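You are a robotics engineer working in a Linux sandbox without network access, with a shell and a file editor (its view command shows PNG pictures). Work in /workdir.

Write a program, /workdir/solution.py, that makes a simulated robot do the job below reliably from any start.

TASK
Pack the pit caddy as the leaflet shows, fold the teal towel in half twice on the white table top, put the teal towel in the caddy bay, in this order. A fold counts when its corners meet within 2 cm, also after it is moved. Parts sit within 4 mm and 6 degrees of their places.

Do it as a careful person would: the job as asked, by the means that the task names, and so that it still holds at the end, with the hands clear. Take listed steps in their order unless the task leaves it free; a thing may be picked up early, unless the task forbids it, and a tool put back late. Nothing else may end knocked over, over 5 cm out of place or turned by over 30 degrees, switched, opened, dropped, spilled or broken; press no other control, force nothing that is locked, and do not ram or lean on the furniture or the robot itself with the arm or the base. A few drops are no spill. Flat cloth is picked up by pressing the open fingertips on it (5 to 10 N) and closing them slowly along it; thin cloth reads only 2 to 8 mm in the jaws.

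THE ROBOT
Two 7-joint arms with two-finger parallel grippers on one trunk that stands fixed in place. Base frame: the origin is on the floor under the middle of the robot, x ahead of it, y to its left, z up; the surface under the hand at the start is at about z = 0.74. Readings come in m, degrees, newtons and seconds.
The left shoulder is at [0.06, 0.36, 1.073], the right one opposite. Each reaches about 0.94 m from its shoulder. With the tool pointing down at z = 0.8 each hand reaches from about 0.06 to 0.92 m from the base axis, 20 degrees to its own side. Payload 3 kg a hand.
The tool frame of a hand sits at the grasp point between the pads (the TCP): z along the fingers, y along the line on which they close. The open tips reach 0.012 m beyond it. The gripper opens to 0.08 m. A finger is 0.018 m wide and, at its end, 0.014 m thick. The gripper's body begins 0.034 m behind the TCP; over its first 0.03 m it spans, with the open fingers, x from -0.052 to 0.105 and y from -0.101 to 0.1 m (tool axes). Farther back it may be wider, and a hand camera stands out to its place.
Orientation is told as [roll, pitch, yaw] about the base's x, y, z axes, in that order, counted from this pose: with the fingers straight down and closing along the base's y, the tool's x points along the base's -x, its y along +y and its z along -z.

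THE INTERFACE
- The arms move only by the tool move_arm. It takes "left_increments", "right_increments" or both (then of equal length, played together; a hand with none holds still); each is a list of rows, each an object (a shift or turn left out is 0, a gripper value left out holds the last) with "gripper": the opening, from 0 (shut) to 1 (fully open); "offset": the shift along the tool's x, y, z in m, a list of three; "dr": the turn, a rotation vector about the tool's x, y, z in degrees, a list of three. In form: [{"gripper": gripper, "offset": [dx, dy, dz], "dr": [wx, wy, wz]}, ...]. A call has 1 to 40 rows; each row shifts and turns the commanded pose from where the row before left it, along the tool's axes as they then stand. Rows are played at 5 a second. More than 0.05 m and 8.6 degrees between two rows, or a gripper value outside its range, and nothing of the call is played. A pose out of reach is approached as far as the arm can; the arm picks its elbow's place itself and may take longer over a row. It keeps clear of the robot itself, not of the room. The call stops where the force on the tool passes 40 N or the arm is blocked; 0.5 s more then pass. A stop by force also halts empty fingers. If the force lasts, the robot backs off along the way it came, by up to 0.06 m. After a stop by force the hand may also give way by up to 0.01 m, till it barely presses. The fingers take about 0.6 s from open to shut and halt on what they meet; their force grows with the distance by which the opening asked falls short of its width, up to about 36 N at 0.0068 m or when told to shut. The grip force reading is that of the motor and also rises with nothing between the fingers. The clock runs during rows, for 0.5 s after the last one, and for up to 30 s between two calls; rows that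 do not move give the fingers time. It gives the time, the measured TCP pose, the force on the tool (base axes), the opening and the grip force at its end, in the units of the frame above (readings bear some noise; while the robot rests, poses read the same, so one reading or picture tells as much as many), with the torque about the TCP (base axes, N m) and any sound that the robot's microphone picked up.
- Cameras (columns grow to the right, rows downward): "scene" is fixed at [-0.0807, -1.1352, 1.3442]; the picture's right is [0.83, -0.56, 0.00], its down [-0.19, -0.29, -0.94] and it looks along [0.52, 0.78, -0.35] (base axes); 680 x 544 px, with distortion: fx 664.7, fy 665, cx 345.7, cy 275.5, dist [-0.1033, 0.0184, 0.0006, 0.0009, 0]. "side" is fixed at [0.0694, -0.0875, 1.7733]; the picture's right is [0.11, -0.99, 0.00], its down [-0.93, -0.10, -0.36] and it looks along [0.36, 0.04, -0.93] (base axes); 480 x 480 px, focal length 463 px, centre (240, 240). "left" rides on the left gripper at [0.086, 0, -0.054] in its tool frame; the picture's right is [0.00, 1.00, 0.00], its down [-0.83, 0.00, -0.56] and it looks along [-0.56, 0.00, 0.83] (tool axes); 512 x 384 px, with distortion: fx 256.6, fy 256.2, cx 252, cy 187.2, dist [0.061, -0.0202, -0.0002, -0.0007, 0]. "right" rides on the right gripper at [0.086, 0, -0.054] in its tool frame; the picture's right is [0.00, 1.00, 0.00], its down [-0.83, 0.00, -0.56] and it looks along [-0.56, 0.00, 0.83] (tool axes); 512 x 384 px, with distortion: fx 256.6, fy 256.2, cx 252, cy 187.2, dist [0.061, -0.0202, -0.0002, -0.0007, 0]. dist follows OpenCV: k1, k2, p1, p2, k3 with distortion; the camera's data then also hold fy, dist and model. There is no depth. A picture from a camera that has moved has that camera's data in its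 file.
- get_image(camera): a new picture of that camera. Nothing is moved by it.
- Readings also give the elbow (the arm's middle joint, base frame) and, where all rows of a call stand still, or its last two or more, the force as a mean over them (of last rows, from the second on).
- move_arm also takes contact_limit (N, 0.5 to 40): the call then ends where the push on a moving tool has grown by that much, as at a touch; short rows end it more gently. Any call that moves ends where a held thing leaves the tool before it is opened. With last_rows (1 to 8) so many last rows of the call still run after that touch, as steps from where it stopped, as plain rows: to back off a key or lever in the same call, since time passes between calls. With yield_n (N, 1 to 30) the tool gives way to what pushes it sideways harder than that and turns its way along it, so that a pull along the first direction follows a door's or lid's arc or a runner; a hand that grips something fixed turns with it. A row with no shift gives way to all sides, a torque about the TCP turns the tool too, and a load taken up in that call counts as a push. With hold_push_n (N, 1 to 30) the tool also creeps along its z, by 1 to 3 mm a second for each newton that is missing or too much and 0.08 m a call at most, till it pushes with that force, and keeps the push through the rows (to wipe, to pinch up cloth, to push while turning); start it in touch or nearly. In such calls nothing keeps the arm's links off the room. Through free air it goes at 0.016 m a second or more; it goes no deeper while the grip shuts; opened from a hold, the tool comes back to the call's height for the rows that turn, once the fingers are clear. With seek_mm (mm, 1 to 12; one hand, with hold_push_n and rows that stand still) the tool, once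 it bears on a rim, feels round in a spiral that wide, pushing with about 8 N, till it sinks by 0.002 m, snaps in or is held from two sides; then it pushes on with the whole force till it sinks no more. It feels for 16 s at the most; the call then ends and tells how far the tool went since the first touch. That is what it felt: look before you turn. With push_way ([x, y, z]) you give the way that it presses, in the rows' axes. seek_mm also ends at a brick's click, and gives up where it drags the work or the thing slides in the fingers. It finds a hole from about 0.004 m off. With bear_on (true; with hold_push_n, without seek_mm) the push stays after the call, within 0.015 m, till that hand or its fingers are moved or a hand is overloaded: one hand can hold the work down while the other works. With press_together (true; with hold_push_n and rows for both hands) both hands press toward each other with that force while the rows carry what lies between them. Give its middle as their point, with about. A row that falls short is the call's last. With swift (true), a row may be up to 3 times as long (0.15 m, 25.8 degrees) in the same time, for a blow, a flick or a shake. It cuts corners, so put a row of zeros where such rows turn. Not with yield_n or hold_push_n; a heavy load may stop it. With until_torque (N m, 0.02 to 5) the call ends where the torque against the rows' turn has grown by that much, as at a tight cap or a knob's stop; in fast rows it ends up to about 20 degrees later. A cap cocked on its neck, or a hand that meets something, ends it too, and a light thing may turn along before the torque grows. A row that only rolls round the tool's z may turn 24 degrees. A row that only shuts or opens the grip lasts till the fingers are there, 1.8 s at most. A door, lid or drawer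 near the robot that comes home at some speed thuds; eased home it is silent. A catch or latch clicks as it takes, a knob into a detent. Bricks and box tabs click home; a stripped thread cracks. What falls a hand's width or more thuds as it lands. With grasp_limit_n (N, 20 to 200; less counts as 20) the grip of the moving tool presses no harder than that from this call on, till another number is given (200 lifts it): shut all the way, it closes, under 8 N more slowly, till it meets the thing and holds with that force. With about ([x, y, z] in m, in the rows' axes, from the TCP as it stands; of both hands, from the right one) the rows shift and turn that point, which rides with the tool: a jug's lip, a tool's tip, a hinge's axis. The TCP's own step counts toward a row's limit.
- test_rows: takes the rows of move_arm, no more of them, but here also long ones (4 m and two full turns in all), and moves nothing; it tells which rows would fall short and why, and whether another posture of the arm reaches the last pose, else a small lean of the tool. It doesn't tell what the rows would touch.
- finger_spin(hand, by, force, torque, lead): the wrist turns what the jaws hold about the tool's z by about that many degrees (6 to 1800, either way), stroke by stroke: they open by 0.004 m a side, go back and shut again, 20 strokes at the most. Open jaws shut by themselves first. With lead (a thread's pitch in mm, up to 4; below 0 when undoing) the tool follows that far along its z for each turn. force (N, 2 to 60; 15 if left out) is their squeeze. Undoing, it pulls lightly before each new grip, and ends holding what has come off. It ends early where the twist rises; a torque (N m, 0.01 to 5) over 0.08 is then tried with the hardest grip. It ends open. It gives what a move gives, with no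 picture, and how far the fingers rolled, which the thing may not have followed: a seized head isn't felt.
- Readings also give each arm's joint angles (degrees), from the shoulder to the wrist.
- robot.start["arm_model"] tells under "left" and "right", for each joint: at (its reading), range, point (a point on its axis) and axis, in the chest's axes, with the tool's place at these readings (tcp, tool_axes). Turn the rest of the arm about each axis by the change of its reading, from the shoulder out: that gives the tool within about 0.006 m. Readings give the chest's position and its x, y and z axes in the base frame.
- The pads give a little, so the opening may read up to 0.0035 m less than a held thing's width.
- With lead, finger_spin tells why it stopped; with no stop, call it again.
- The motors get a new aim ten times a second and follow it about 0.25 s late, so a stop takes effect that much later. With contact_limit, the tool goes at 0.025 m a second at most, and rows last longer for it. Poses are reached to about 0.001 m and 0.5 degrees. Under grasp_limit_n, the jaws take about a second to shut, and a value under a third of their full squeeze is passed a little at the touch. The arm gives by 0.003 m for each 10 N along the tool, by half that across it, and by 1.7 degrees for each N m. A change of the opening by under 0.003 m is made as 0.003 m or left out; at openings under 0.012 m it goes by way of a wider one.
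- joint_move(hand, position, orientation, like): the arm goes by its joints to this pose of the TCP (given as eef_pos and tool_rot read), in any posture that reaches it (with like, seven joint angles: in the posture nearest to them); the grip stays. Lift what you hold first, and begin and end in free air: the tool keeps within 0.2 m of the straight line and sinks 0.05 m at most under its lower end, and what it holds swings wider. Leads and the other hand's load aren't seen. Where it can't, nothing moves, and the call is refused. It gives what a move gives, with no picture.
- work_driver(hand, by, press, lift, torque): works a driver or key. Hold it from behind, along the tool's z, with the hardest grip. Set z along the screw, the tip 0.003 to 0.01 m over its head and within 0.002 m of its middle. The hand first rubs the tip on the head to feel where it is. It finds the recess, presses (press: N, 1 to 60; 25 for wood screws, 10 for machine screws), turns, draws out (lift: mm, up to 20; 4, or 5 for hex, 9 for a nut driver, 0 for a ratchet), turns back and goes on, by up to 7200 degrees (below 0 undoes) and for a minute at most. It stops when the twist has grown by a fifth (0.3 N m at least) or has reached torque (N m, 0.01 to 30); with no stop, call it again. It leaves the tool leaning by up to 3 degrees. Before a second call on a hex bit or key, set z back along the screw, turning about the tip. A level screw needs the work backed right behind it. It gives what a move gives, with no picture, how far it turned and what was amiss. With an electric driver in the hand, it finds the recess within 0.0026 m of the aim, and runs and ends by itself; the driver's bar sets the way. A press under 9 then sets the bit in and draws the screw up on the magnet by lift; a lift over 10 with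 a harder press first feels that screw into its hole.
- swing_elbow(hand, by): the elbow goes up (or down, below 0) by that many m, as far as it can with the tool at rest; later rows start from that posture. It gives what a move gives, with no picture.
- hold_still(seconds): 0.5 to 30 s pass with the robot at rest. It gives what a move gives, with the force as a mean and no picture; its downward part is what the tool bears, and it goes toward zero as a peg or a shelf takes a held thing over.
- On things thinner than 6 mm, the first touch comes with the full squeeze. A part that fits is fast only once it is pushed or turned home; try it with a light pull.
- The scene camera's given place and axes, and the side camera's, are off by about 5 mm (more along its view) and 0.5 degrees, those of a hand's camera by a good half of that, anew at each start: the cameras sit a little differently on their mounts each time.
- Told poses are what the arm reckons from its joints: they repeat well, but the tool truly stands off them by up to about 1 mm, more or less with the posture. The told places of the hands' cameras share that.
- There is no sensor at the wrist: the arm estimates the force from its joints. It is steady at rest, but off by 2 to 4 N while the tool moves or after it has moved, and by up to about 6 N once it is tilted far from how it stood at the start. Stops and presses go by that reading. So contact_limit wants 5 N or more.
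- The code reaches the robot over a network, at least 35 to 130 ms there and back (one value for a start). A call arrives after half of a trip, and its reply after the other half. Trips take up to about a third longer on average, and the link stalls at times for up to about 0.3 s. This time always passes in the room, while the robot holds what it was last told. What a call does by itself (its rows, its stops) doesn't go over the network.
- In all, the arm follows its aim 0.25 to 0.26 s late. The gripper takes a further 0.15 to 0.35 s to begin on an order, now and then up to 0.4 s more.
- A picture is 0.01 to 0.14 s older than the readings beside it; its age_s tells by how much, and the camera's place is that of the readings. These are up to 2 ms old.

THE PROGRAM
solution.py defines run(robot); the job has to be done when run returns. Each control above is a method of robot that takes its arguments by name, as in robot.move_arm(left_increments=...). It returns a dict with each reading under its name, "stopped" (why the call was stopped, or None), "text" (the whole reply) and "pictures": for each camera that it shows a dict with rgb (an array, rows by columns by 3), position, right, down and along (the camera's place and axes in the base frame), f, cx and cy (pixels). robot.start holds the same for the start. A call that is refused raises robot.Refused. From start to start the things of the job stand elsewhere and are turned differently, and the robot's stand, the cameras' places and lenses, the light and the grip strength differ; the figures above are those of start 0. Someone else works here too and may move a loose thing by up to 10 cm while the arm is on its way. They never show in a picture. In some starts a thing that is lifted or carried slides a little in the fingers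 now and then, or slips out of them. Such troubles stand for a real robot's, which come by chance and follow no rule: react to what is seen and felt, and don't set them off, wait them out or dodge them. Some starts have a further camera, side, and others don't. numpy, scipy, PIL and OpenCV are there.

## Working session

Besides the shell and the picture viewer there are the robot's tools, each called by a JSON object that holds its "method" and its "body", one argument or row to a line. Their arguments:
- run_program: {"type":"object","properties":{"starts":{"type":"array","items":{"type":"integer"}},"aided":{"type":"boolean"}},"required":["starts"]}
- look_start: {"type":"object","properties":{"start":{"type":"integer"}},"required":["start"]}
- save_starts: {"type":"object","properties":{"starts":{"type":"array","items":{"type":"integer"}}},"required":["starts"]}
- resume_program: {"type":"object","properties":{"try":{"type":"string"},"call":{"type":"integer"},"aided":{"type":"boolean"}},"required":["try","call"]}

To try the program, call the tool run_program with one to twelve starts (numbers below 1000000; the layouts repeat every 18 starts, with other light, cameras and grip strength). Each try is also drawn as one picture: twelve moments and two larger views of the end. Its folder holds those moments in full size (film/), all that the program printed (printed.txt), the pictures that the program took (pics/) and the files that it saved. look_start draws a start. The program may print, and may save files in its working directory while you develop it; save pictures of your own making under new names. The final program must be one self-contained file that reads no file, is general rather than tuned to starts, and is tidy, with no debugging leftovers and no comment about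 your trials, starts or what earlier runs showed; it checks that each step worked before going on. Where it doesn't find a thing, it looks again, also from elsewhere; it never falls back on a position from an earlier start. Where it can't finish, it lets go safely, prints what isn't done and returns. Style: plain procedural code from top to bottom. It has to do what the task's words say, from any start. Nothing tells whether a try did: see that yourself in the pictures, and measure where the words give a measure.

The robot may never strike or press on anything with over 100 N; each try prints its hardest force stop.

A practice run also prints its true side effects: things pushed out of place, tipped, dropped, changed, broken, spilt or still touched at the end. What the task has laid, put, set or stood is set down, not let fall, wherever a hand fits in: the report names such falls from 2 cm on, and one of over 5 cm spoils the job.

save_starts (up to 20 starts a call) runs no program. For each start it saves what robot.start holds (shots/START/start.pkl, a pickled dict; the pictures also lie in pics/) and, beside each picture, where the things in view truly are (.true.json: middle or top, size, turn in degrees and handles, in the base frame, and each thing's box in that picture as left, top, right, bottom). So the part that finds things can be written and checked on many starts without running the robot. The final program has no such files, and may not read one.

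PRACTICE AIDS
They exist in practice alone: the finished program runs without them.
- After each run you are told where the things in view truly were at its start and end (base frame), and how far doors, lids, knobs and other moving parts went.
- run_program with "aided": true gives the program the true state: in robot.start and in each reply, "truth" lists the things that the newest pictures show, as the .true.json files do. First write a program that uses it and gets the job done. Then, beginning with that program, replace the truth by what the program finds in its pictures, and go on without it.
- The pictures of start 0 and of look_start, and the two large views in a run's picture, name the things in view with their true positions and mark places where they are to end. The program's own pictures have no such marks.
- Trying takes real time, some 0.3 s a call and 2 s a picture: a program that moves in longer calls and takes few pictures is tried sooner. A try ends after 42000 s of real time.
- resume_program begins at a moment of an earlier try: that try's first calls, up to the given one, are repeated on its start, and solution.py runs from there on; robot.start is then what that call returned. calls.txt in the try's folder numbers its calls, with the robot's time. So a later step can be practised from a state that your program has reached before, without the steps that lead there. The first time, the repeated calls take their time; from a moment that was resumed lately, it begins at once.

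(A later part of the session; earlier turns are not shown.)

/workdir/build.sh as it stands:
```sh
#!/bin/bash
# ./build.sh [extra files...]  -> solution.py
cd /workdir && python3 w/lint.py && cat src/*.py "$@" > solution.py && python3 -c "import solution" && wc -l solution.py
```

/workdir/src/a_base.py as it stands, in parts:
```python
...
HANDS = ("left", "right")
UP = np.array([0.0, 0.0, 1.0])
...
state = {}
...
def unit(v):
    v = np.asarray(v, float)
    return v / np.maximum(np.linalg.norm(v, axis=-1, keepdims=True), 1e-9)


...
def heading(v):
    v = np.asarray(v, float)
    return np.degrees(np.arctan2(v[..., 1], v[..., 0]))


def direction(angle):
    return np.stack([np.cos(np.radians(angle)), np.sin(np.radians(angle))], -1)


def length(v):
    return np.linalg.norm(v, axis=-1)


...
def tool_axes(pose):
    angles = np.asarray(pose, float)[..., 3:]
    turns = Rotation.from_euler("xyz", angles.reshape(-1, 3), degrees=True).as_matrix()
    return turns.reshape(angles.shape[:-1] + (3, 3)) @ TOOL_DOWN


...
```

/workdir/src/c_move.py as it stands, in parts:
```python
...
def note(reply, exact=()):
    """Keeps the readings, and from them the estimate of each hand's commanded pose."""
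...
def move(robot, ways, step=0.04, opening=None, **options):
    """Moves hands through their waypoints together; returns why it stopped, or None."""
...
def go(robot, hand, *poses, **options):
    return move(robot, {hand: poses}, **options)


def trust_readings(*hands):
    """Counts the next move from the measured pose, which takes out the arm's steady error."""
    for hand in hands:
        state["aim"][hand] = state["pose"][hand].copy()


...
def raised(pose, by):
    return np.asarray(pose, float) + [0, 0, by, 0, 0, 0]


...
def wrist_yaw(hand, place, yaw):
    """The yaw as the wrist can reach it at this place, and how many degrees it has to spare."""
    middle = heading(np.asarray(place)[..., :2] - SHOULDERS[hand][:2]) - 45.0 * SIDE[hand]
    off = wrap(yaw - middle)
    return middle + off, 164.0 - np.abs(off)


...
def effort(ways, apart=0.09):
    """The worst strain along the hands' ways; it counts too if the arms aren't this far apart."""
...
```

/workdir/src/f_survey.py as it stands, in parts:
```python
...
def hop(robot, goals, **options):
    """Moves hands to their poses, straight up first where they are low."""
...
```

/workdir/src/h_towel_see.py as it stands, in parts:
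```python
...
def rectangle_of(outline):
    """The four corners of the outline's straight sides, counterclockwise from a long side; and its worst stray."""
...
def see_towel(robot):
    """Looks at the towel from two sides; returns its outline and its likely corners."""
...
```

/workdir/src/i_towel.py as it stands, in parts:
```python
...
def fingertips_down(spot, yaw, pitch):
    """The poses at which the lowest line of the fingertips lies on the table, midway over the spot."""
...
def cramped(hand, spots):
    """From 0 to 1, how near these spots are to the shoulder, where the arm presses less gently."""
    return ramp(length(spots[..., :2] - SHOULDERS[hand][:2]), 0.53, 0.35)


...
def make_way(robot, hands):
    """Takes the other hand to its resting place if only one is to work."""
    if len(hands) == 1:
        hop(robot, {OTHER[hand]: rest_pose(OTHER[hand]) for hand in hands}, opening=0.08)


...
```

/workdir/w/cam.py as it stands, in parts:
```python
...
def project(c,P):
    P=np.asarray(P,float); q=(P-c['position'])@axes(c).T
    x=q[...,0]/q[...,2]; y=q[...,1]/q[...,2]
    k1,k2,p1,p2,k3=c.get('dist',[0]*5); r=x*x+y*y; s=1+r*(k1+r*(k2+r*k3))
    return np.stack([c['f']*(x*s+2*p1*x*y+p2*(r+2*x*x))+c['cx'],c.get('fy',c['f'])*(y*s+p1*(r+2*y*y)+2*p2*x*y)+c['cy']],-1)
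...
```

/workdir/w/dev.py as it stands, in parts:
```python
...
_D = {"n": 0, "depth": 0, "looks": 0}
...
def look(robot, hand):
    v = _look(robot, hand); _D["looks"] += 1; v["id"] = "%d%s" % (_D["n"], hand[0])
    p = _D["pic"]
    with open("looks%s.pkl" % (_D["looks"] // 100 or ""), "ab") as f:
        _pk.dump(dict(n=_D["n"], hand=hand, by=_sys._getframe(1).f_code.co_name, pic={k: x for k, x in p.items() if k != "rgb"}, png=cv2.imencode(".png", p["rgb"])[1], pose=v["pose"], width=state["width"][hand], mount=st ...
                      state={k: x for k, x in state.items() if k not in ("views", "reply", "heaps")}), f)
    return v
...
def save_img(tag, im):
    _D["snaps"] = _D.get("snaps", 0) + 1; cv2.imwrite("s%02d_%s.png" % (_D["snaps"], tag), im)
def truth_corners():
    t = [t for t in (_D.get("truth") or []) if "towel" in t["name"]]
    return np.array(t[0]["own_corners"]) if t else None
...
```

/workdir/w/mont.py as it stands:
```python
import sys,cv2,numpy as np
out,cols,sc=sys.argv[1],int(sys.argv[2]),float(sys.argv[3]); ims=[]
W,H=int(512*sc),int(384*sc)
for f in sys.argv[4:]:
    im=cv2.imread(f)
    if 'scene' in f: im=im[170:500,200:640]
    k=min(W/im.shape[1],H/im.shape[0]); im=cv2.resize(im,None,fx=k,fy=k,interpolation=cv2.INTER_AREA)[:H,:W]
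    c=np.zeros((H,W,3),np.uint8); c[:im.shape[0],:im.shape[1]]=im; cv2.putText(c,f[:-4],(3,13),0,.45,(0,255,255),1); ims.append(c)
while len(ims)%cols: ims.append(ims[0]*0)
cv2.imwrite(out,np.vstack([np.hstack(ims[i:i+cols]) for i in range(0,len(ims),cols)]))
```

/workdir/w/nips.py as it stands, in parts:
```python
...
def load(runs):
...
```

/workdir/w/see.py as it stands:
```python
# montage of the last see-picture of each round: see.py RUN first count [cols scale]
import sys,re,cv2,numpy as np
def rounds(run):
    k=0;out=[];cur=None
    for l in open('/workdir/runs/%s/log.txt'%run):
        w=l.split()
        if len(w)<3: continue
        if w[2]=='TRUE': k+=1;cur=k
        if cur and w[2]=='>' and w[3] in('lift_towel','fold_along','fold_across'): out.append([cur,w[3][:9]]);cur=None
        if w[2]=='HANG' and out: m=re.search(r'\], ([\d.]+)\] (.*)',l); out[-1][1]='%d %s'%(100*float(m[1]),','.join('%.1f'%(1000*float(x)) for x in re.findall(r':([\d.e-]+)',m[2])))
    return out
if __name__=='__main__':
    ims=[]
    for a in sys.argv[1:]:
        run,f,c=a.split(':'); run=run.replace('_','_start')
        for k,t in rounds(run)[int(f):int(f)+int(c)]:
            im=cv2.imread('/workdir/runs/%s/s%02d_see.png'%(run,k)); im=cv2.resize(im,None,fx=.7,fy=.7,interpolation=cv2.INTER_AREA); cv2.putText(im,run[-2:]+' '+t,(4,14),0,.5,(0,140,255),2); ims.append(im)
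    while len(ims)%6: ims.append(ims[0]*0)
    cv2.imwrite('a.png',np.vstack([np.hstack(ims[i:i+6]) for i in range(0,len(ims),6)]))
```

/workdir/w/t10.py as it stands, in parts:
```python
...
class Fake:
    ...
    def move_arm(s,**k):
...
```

```bash
cd /workdir/w; grep -n "def hsnap" -A6 exp.py | cut -c1-200; cat > e4.py <<'E'

def tc(robot):
    robot.get_image(camera="scene"); return truth_corners()
def stroke_pose(hand, anchor, outward, yaw, pitch, roll):
    side = np.sign(direction(yaw + 90) @ outward)
    return fingertips_down(anchor, yaw, pitch) + [0, 0, 0, roll * side, 0, 0]
def stroke(robot, hand, pose, outward, push=5, width=.08, n=9):
    move(robot, {hand: [raised(pose, .03)]}, opening=0); trust_readings(hand); move(robot, {hand: [raised(pose, .005)]}, contact_limit=8)
    s = np.sign(tool_axes(pose)[:2, 1] @ outward) * width / n / 2
    rows = [{}] * 5 + [{"gripper": float(w / .08), "offset": [0, float(s), 0]} for w in np.linspace(0, width, n + 1)[1:]] + [{"offset": [0, float(s), 0]}]
    note(robot.move_arm(**{hand + "_increments": rows}, hold_push_n=push, push_way=(-UP @ tool_axes(pose)).tolist()), exact=[hand])
    move(robot, {hand: [raised(state["aim"][hand], .04)]}, step=.02)
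def best_hand(spot, outward):
    opts = [(effort({h: p[None]}) + .5 * cramped(h, spot) + .02 * abs(pitch) + .002 * abs(p[5]), h, p) for h in HANDS for s in (-90, 90) for pitch in (0, -8, 8) for p in [fingertips_down(spot, wrist_yaw(h, spot, heading(outward) + s)[0], pitch)]]
    return min(opts, key=lambda o: o[0])[1:]
def corner_pic(robot, hand, at, yaw, tag):
    pose = np.r_[at, state["table"] + .075, 0, 0, yaw]; go(robot, hand, pose, opening=.08); v = look(robot, hand); u = project(v, np.array([[*at, .745]]))[0]
    im = cv2.resize(cv2.getRectSubPix(np.ascontiguousarray(v["raw"][:, :, ::-1]), (200, 200), (float(u[0]), float(u[1]))), None, fx=1.5, fy=1.5, interpolation=cv2.INTER_CUBIC)
    for p in project(v, truth_corners()):
        if np.isfinite(p).all() and abs(p).max() < 1000: cv2.circle(im, tuple(np.int32((p - u + 100) * 1.5).tolist()), 2, (255, 0, 255), -1)
    save_img(tag, im)
def report(tag):
    c = truth_corners(); print(tag, _D["n"], "sides", np.round(1000 * np.array([length(c[i] - c[j]) for i, j in ((0, 1), (1, 2), (2, 3), (3, 0), (0, 2), (1, 3))])), "z", np.round(1000 * (c[:, 2] - .74)), np.round(c[:, :2].mean(0) * 1000))
E
cat > e1.py <<'E'
CKPT = 197
def experiment(robot):
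    o, _ = see_towel(robot); report("start"); R = rectangle_of(o)[0]
    for k in (3, 2, 1):
        c = truth_corners()[k, :2]; j = length(R - c).argmin(); outward = unit(unit(R[j] - R[j - 1]) + unit(R[j] - R[(j + 1) % 4])); tip = o[(o @ outward).argmax()]
        hand, p = best_hand(tip - .04 * outward, outward); make_way(robot, [hand]); hop(robot, {hand: raised(p, .2)}); corner_pic(robot, hand, tip - .025 * outward, p[5], "c%d" % k)
        for turn_by, roll in ((0, 1), (35, 1), (-35, 1)):
            way = direction(heading(outward) + turn_by); anchor = tip - .012 * outward - .055 * way
            stroke(robot, hand, stroke_pose(hand, anchor, way, p[5] + turn_by, p[4], roll), way); corner_pic(robot, hand, tip - .025 * outward, p[5], "t%d" % turn_by); report("%d %s %d" % (k, hand, turn_by))
        go(robot, hand, raised(p, .2))
    see_towel(robot)
E
cd ..; ./build.sh w/dev.py w/exp.py w/e4.py w/e1.py | tail -1
```

```text
35:def hsnap(robot, hand, tag):
36-    v = look(robot, hand); _D["snaps"] = _D.get("snaps", 0) + 1
37-    cv2.imwrite("s%02d_%s_%s.png" % (_D["snaps"], tag, hand), v["raw"][:, :, ::-1]); return v
38-def own(robot, k=None):
39-    robot.get_image(camera="side")
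40-    c = np.array(towel_truth()[0]["own_corners"]); return c if k is None else c[k]
41-def pair(x, z, y0, half, pitch=0):
2487 solution.py
```

{"method": "resume_program", "body": {
  "try": "097_start52",
  "call": 539,
  "aided": true
}}

```text
start 52: the program ran to its end; ended at 940 s after 87 calls; force stops 0; side effects: none; picture: runs/098_start52/film.png
truly, at the start (base frame, m): white dish wheel middle [0.381, 0.164, 0.752], turned 51.0 degrees; white dish wheel middle [0.468, 0.181, 0.752], turned -97.0 degrees; white dish wheel middle [0.568, 0.176, 0.752], turned -163.0 degrees; white dish wheel middle [0.666, 0.168, 0.752], turned 26.0 degrees; red oil bottle middle [0.467, -0.008, 0.784], turned -176.0 degrees; yellow oil bottle middle [0.66, 0.095, 0.784], turned 17.0 degrees; green oil bottle middle [0.604, 0.009, 0.784], turned -75.0 degrees; purple oil bottle middle [0.413, -0.032, 0.784], turned -103.0 degrees; short race pack middle [0.44, 0.075, 0.788], turned 119.0 degrees; short race pack middle [0.525, 0.058, 0.788], turned 79.0 degrees; teal towel middle [0.783, -0.042, 0.767], its own corners [[0.753, 0.011, 0.741], [0.677, -0.084, 0.747], [0.868, -0.072, 0.741], [0.831, 0.07, 0.745]], 19% lying open; white table top top [0.65, -0.05, 0.74], turned -90.0 degrees; caddy bay top [0.458, 0.38, 0.744], turned -90.0 degrees; pit caddy middle [0.51, 0.38, 0.799], turned -90.0 degrees; yellow club t-shirt middle [0.525, -0.408, 0.776], its own corners (two of the hem, then the upper outer ends) [[0.446, -0.408, 0.742], [0.517, -0.397, 0.742], [0.572, -0.5, 0.741], [0.47, -0.325, 0.741]], the middle of its top edge [0.606, -0.42, 0.745], 19% lying open; leaflet middle [0.834, 0.378, 0.873], turned -89.0 degrees
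truly, at the end (base frame, m): white dish wheel middle [0.602, 0.469, 0.756], turned 121.0 degrees; white dish wheel middle [0.602, 0.469, 0.831], turned -106.0 degrees; white dish wheel middle [0.602, 0.469, 0.806], turned -42.0 degrees; white dish wheel middle [0.602, 0.47, 0.781], turned 176.0 degrees; red oil bottle middle [0.577, 0.408, 0.788], turned -116.0 degrees; yellow oil bottle middle [0.629, 0.409, 0.788], turned -42.0 degrees; green oil bottle middle [0.578, 0.278, 0.788], turned -44.0 degrees; purple oil bottle middle [0.629, 0.279, 0.788], turned -132.0 degrees; short race pack middle [0.604, 0.365, 0.792], turned 90.0 degrees; short race pack middle [0.604, 0.323, 0.792], turned 91.0 degrees; teal towel middle [0.674, -0.064, 0.743], its own corners [[0.447, 0.008, 0.741], [0.666, 0.171, 0.748], [0.847, -0.153, 0.744], [0.71, -0.257, 0.756]], 92% lying open; white table top top [0.65, -0.05, 0.74], turned -90.0 degrees; caddy bay top [0.457, 0.38, 0.744], turned -90.0 degrees; yellow club t-shirt middle [0.525, -0.408, 0.776], its own corners (two of the hem, then the upper outer ends) [[0.446, -0.408, 0.742], [0.517, -0.397, 0.742], [0.572, -0.5, 0.741], [0.47, -0.325, 0.741]], the middle of its top edge [0.606, -0.42, 0.745], 19% lying open; pit caddy middle [0.509, 0.38, 0.799], turned -90.0 degrees
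start 6 sides [262. 368. 150. 367. 417. 417.] z [ 1.  9.  3. 19.] [632. -45.]
3 right 0 18 sides [266. 365. 157. 365. 413. 423.] z [ 1.  9.  5. 19.] [633. -51.]
3 right 35 24 sides [268. 358. 157. 367. 404. 428.] z [ 1.  8.  2. 18.] [634. -62.]
3 right -35 30 sides [268. 357. 161. 364. 404. 428.] z [ 1.  8.  2. 18.] [632. -61.]
2 right 0 42 sides [267. 351. 160. 367. 411. 417.] z [ 1.  8.  6. 16.] [648. -64.]
2 right 35 48 sides [266. 354. 168. 367. 420. 415.] z [ 1.  8. 10. 15.] [662. -64.]
2 right -35 54 sides [266. 368. 168. 365. 428. 418.] z [ 1.  8.  7. 14.] [665. -68.]
1 left 0 67 sides [272. 370. 168. 368. 429. 424.] z [ 1.  9.  7. 15.] [667. -65.]
1 left 35 73 sides [272. 373. 171. 368. 427. 430.] z [ 1.  9.  4. 16.] [666. -60.]
1 left -35 79 sides [273. 371. 172. 374. 431. 430.] z [ 1.  8.  4. 16.] [668. -58.]
```

```bash
cd /workdir/runs/098_start52; python3 /workdir/w/mont.py /workdir/w/a.png 4 1 $(ls s*.png | grep -v see); grep -E " move | STOP" log.txt | cut -c1-170 | sed 's/  */ /g' | head -8
```

```text
 14 831.3 move None [] [r, [ 0.6486 -0.1758 0.7571], [-0.7 -1.8 1.6], 0]
 15 832.8 move None [] [r, [ 0.6418 -0.2186 0.7545], [-0.8 2.3 3.2], 0.0801, [ 0.42 -0.03 -0.06], [-0.8 0.1 -9.5]]
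 20 839.8 move None [] [r, [ 0.6159 -0.1808 0.7573], [ 0.2 -0.6 2.7], 0]
 21 841.4 move None [] [r, [ 0.635 -0.2188 0.7543], [-3.5 2.4 6.7], 0.0795, [ 0.12 0.13 -0.29], [-0.8 -0.4 25.3]]
 26 849.2 move None [] [r, [ 0.6784 -0.1914 0.7572], [-0.5 -0.9 1.8], 0]
 27 850.7 move None [] [r, [ 0.6481 -0.2217 0.7553], [3.3 0.8 3.9], 0.0801, [ 0.25 0.1 -0.16], [ -0.6 -0.4 -44.8]]
 38 865.8 move None [] [r, [ 0.753 -0.12 0.7566], [-1.7 -0.7 0.1], 0]
 39 867.3 move None [] [r, [ 0.7959 -0.129 0.7544], [-3.9 -1.6 7. ], 0.0801, [ 0.18 0.36 -0.09], [-0.8 -0.4 77.4]]
```

View /workdir/w/a.png

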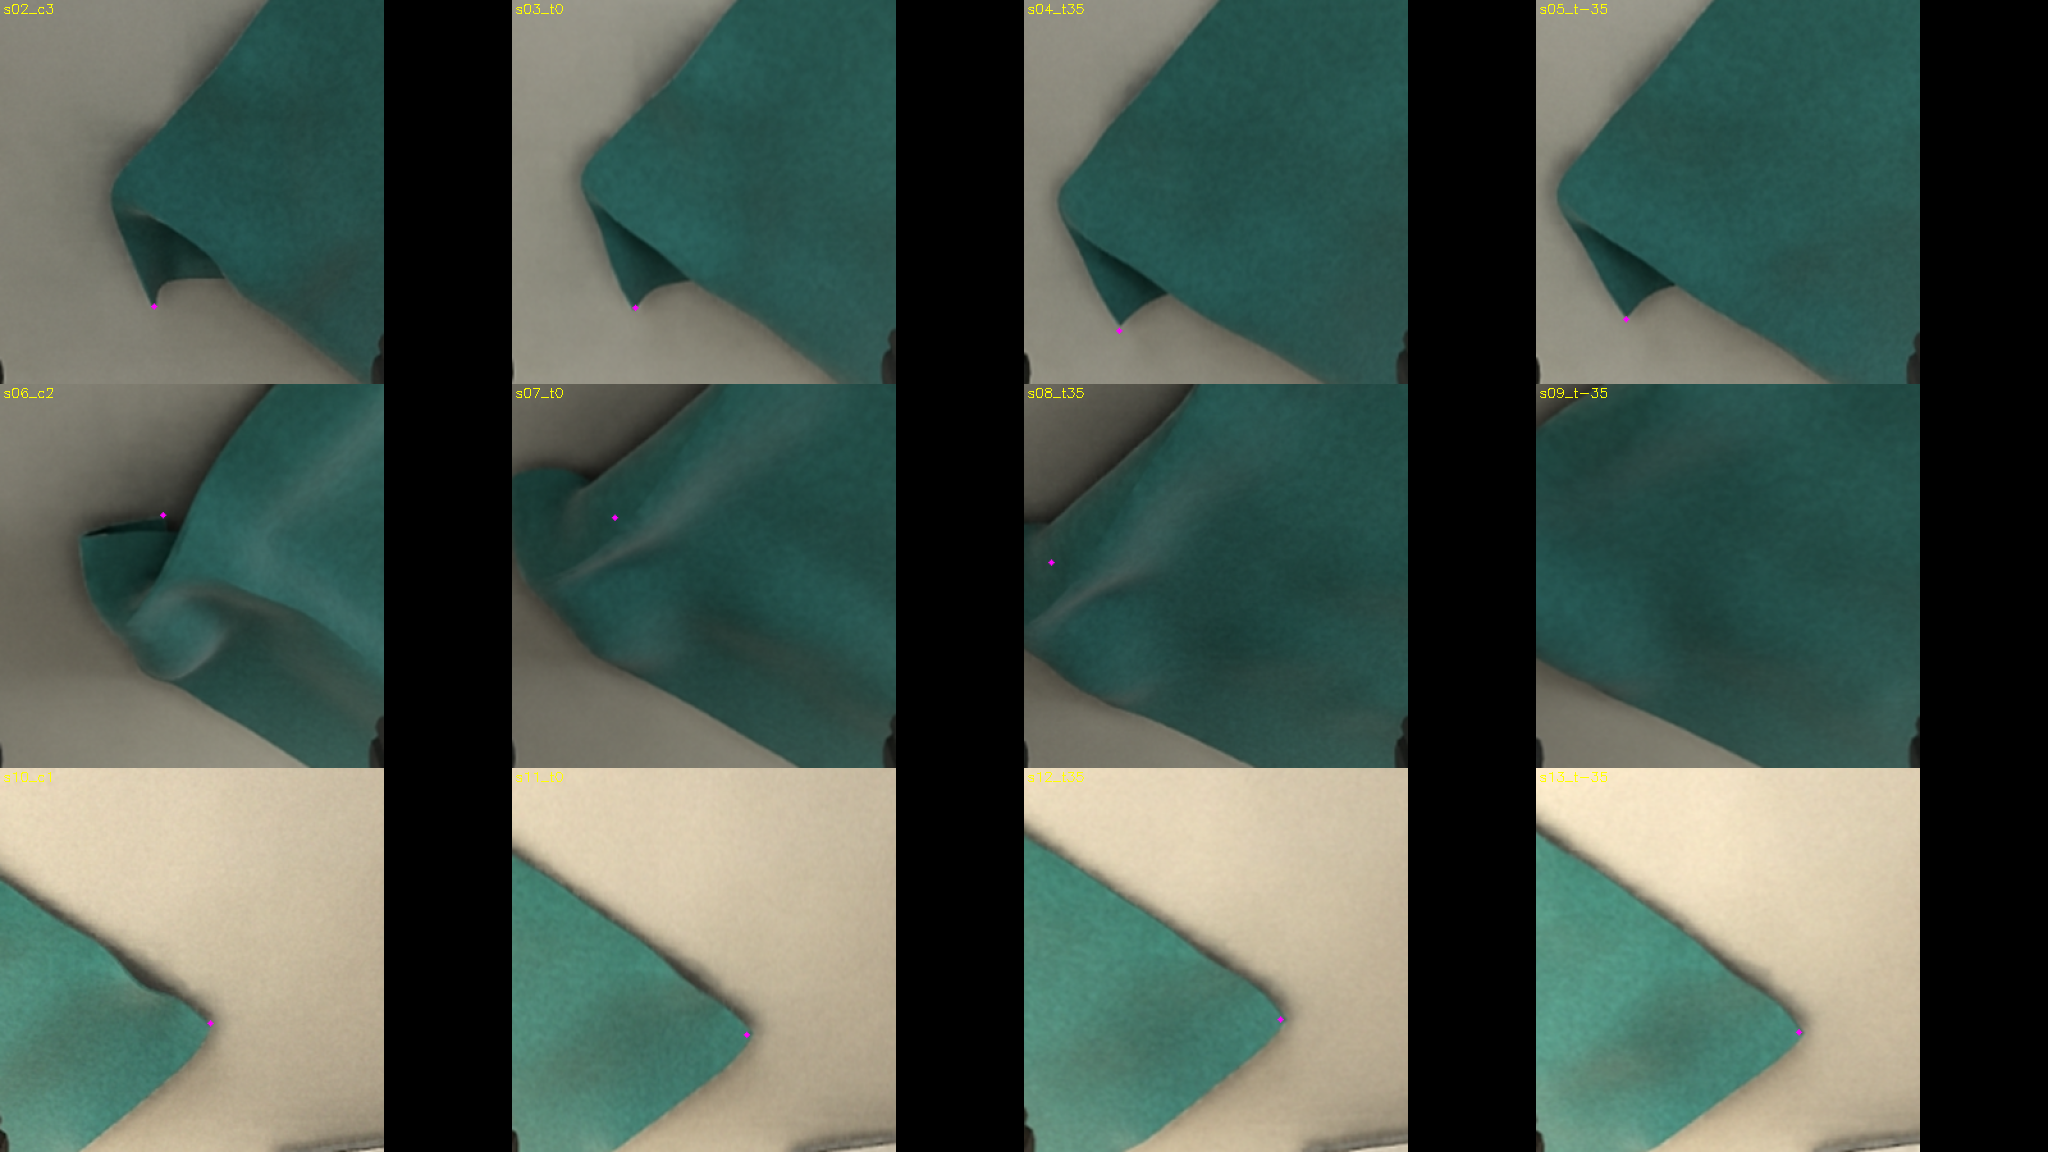

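```bash
cd /workdir/w; python3 see.py 097_51:9:6 097_52:16:6 097_50:18:6
```

```text
(no output)
```

View /workdir/w/a.png

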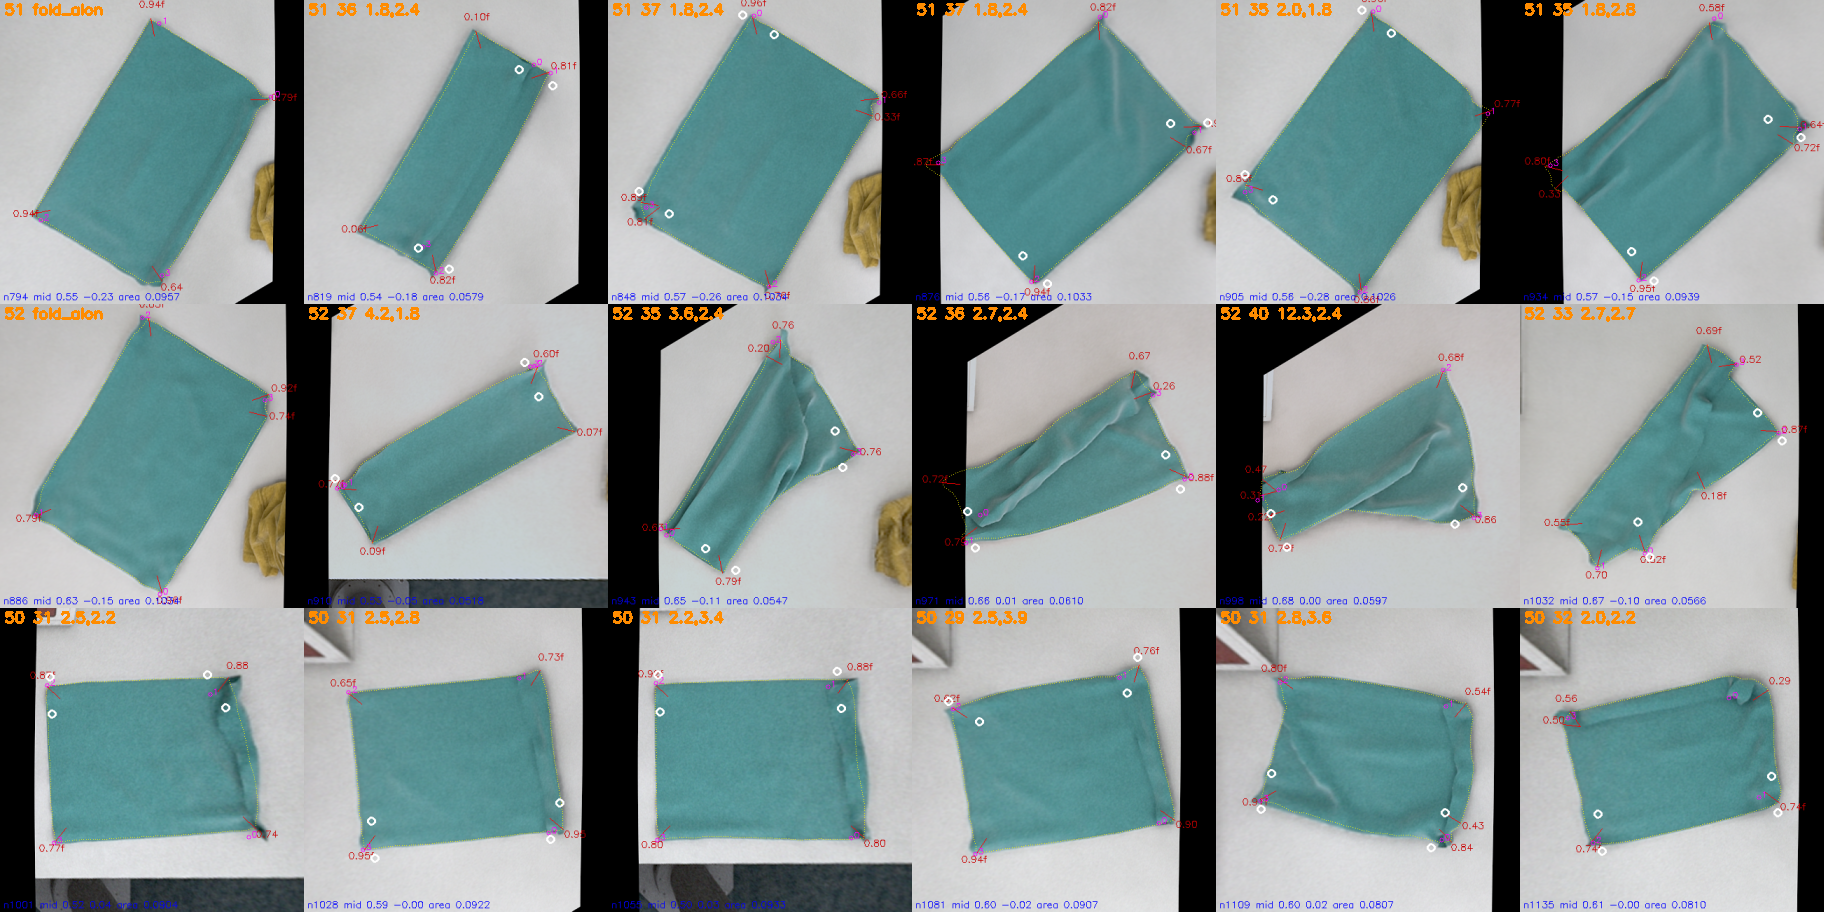

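```bash
cd /workdir; sed -n 1,96p src/b_cam.py | grep -v '^$'; python3 - <<'E'
import pickle,glob,numpy as np
for f in sorted(glob.glob('shots/*/start.pkl'))[:18]:
    s=pickle.load(open(f,'rb')); p=s['pictures']['scene']; print(f[6:8],np.round(p['position'],2),np.round(p['along'],2),round(p['f']),'side' in s['pictures'],end=' | ')
E
```

```text
# ---------------------------------------------------------------- cameras
def make_view(picture, mount=None):
    """A picture with its camera; mount corrects the told place of a hand's camera."""
    axes = unit([picture["right"], picture["down"], picture["along"]])
    view = {"at": np.array(picture["position"], float), "axes": axes, "raw": picture["rgb"],
            "focal": np.array([picture["f"], picture.get("fy", picture["f"])], float),
            "centre": np.array([picture["cx"], picture["cy"]], float),
            "dist": np.array(picture.get("dist", np.zeros(5)), float), "maps": {}}
    if mount is not None:
        view.update(remounted(view, mount))
    rgb = picture["rgb"].astype(np.float32)
    some = rgb[::4, ::4].reshape(-1, 3)
    pale = some[np.ptp(some, axis=1) < 0.36 * some.max(axis=1)]
    pale = pale[pale.sum(axis=1) >= np.percentile(pale.sum(axis=1), 50)]
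    view["rgb"] = rgb / np.maximum(np.median(pale, axis=0), 1.0)
    return view
def remounted(view, mount):
    """The camera shifted and turned along its own axes."""
    twist = Rotation.from_rotvec(mount[3:], degrees=True).as_matrix()
    return {**view, "at": view["at"] + mount[:3] @ view["axes"], "axes": twist.T @ view["axes"]}
def project(view, points):
    local = (np.asarray(points, float) - view["at"]) @ view["axes"].T
    flat = local[..., :2] / np.maximum(local[..., 2:], 1e-3)
    flat = np.clip(flat, -1.5, 1.5)
    x, y = flat[..., 0], flat[..., 1]
    k1, k2, p1, p2, k3 = view["dist"]
    r2 = x * x + y * y
    gain = 1 + r2 * (k1 + r2 * (k2 + r2 * k3))
    bent = np.stack([x * gain + 2 * p1 * x * y + p2 * (r2 + 2 * x * x),
                     y * gain + 2 * p2 * x * y + p1 * (r2 + 2 * y * y)], -1)
    return bent * view["focal"] + view["centre"]
def sight_lines(view, pixels):
    pixels = np.asarray(pixels, float)
    flat = ((pixels - view["centre"]) / view["focal"]).reshape(-1, 1, 2)
    flat = cv2.undistortPoints(flat, np.eye(3), view["dist"]).reshape(-1, 2)
    return unit(np.c_[flat, np.ones(len(flat))] @ view["axes"]).reshape(pixels.shape[:-1] + (3,))
def on_level(view, pixels, z):
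    lines = sight_lines(view, pixels)
    return view["at"] + lines * (z - view["at"][2]) / np.minimum(lines[..., 2:], -0.05)
def sample(image, pixels):
    """Picture values between pixels; NaN outside the picture."""
    return ndimage.map_coordinates(image, [pixels[..., 1], pixels[..., 0]], order=1, cval=np.nan)
def ramp(value, low, high):
    return np.clip((value - low) / (high - low), 0.0, 1.0)
HUES = {"red": (0, 20), "yellow": (45, 17), "green": (130, 27), "teal": (176, 23),
        "blue": (220, 20), "purple": (272, 28)}
def layer(view, name):
    """How much each pixel looks like a colour, 'dark' or 'pale'; NaN where the fingers are."""
    maps, rgb = view["maps"], view["rgb"]
    if name in maps:
        return maps[name]
    if "hsv" not in maps:
        maps["hsv"] = cv2.cvtColor(cv2.GaussianBlur(rgb, (0, 0), 0.7), cv2.COLOR_RGB2HSV)
    hue, saturation, value = np.moveaxis(maps["hsv"], -1, 0)
    if name == "bright":
        result = rgb.mean(axis=2)
    elif name == "pale":
        result = rgb.min(axis=2)
    elif name == "strong":
        result = rgb.max(axis=2)
    elif name == "ruddy":
        result = rgb[..., 0] - rgb[..., 1]
    elif name == "white":
        result = ramp(value, 0.3, 0.45) * ramp(saturation, 0.38, 0.24)
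    elif name == "dark":
        result = ramp(value, 0.42, 0.25) * ramp(saturation * value, 0.14, 0.08)
    else:
        middle, spread = HUES[name]
        result = (ramp(np.abs(wrap(hue - middle)), spread * 1.3, spread * 0.8)
                  * ramp(saturation, 0.15, 0.28) * ramp(saturation * value, 0.03, 0.07))
    if "hidden" in view:
        result = np.where(view["hidden"], np.nan, result)
    maps[name] = result.astype(np.float32)
    return maps[name]
def fit_outline(views, outline, guess, leeway, reaches=(6, 4, 3, 2, 2)):
0/ [-0.08 -1.14  1.34] [ 0.52  0.78 -0.35] 665 True | 1/ [-0.   -0.79  1.07] [ 0.62  0.76 -0.2 ] 642 True | 10 [-0.01 -0.96  1.42] [ 0.45  0.79 -0.42] 665 True | 11 [ 0.31 -0.82  1.14] [ 0.2   0.94 -0.27] 480 True | 12 [ 0.09 -0.79  1.26] [ 0.48  0.77 -0.42] 665 True | 13 [ 0.38 -0.8   1.26] [ 0.12  0.9  -0.41] 481 True | 14 [ 0.35 -1.    1.24] [ 0.14  0.95 -0.29] 665 True | 15 [ 0.07 -0.59  1.43] [ 0.52  0.63 -0.58] 603 True | 16 [ 0.08 -0.59  1.25] [ 0.51  0.77 -0.39] 531 True | 17 [ 0.19 -0.86  1.22] [ 0.35  0.87 -0.34] 506 True | 2/ [ 0.58 -0.83  1.25] [-0.17  0.88 -0.45] 503 True | 3/ [ 0.7 -0.6  1.1] [-0.22  0.93 -0.28] 572 True | 4/ [ 0.16 -0.91  1.09] [ 0.39  0.89 -0.24] 555 True | 5/ [ 0.04 -0.85  1.05] [ 0.56  0.81 -0.17] 641 True | 6/ [ 0.24 -0.65  1.19] [ 0.24  0.91 -0.35] 491 True | 7/ [ 0.13 -0.69  1.24] [ 0.42  0.81 -0.41] 531 True | 8/ [ 0.18 -0.99  1.24] [ 0.24  0.93 -0.27] 665 True | 9/ [ 0.09 -0.7   1.22] [ 0.49  0.79 -0.36] 665 True | 
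```

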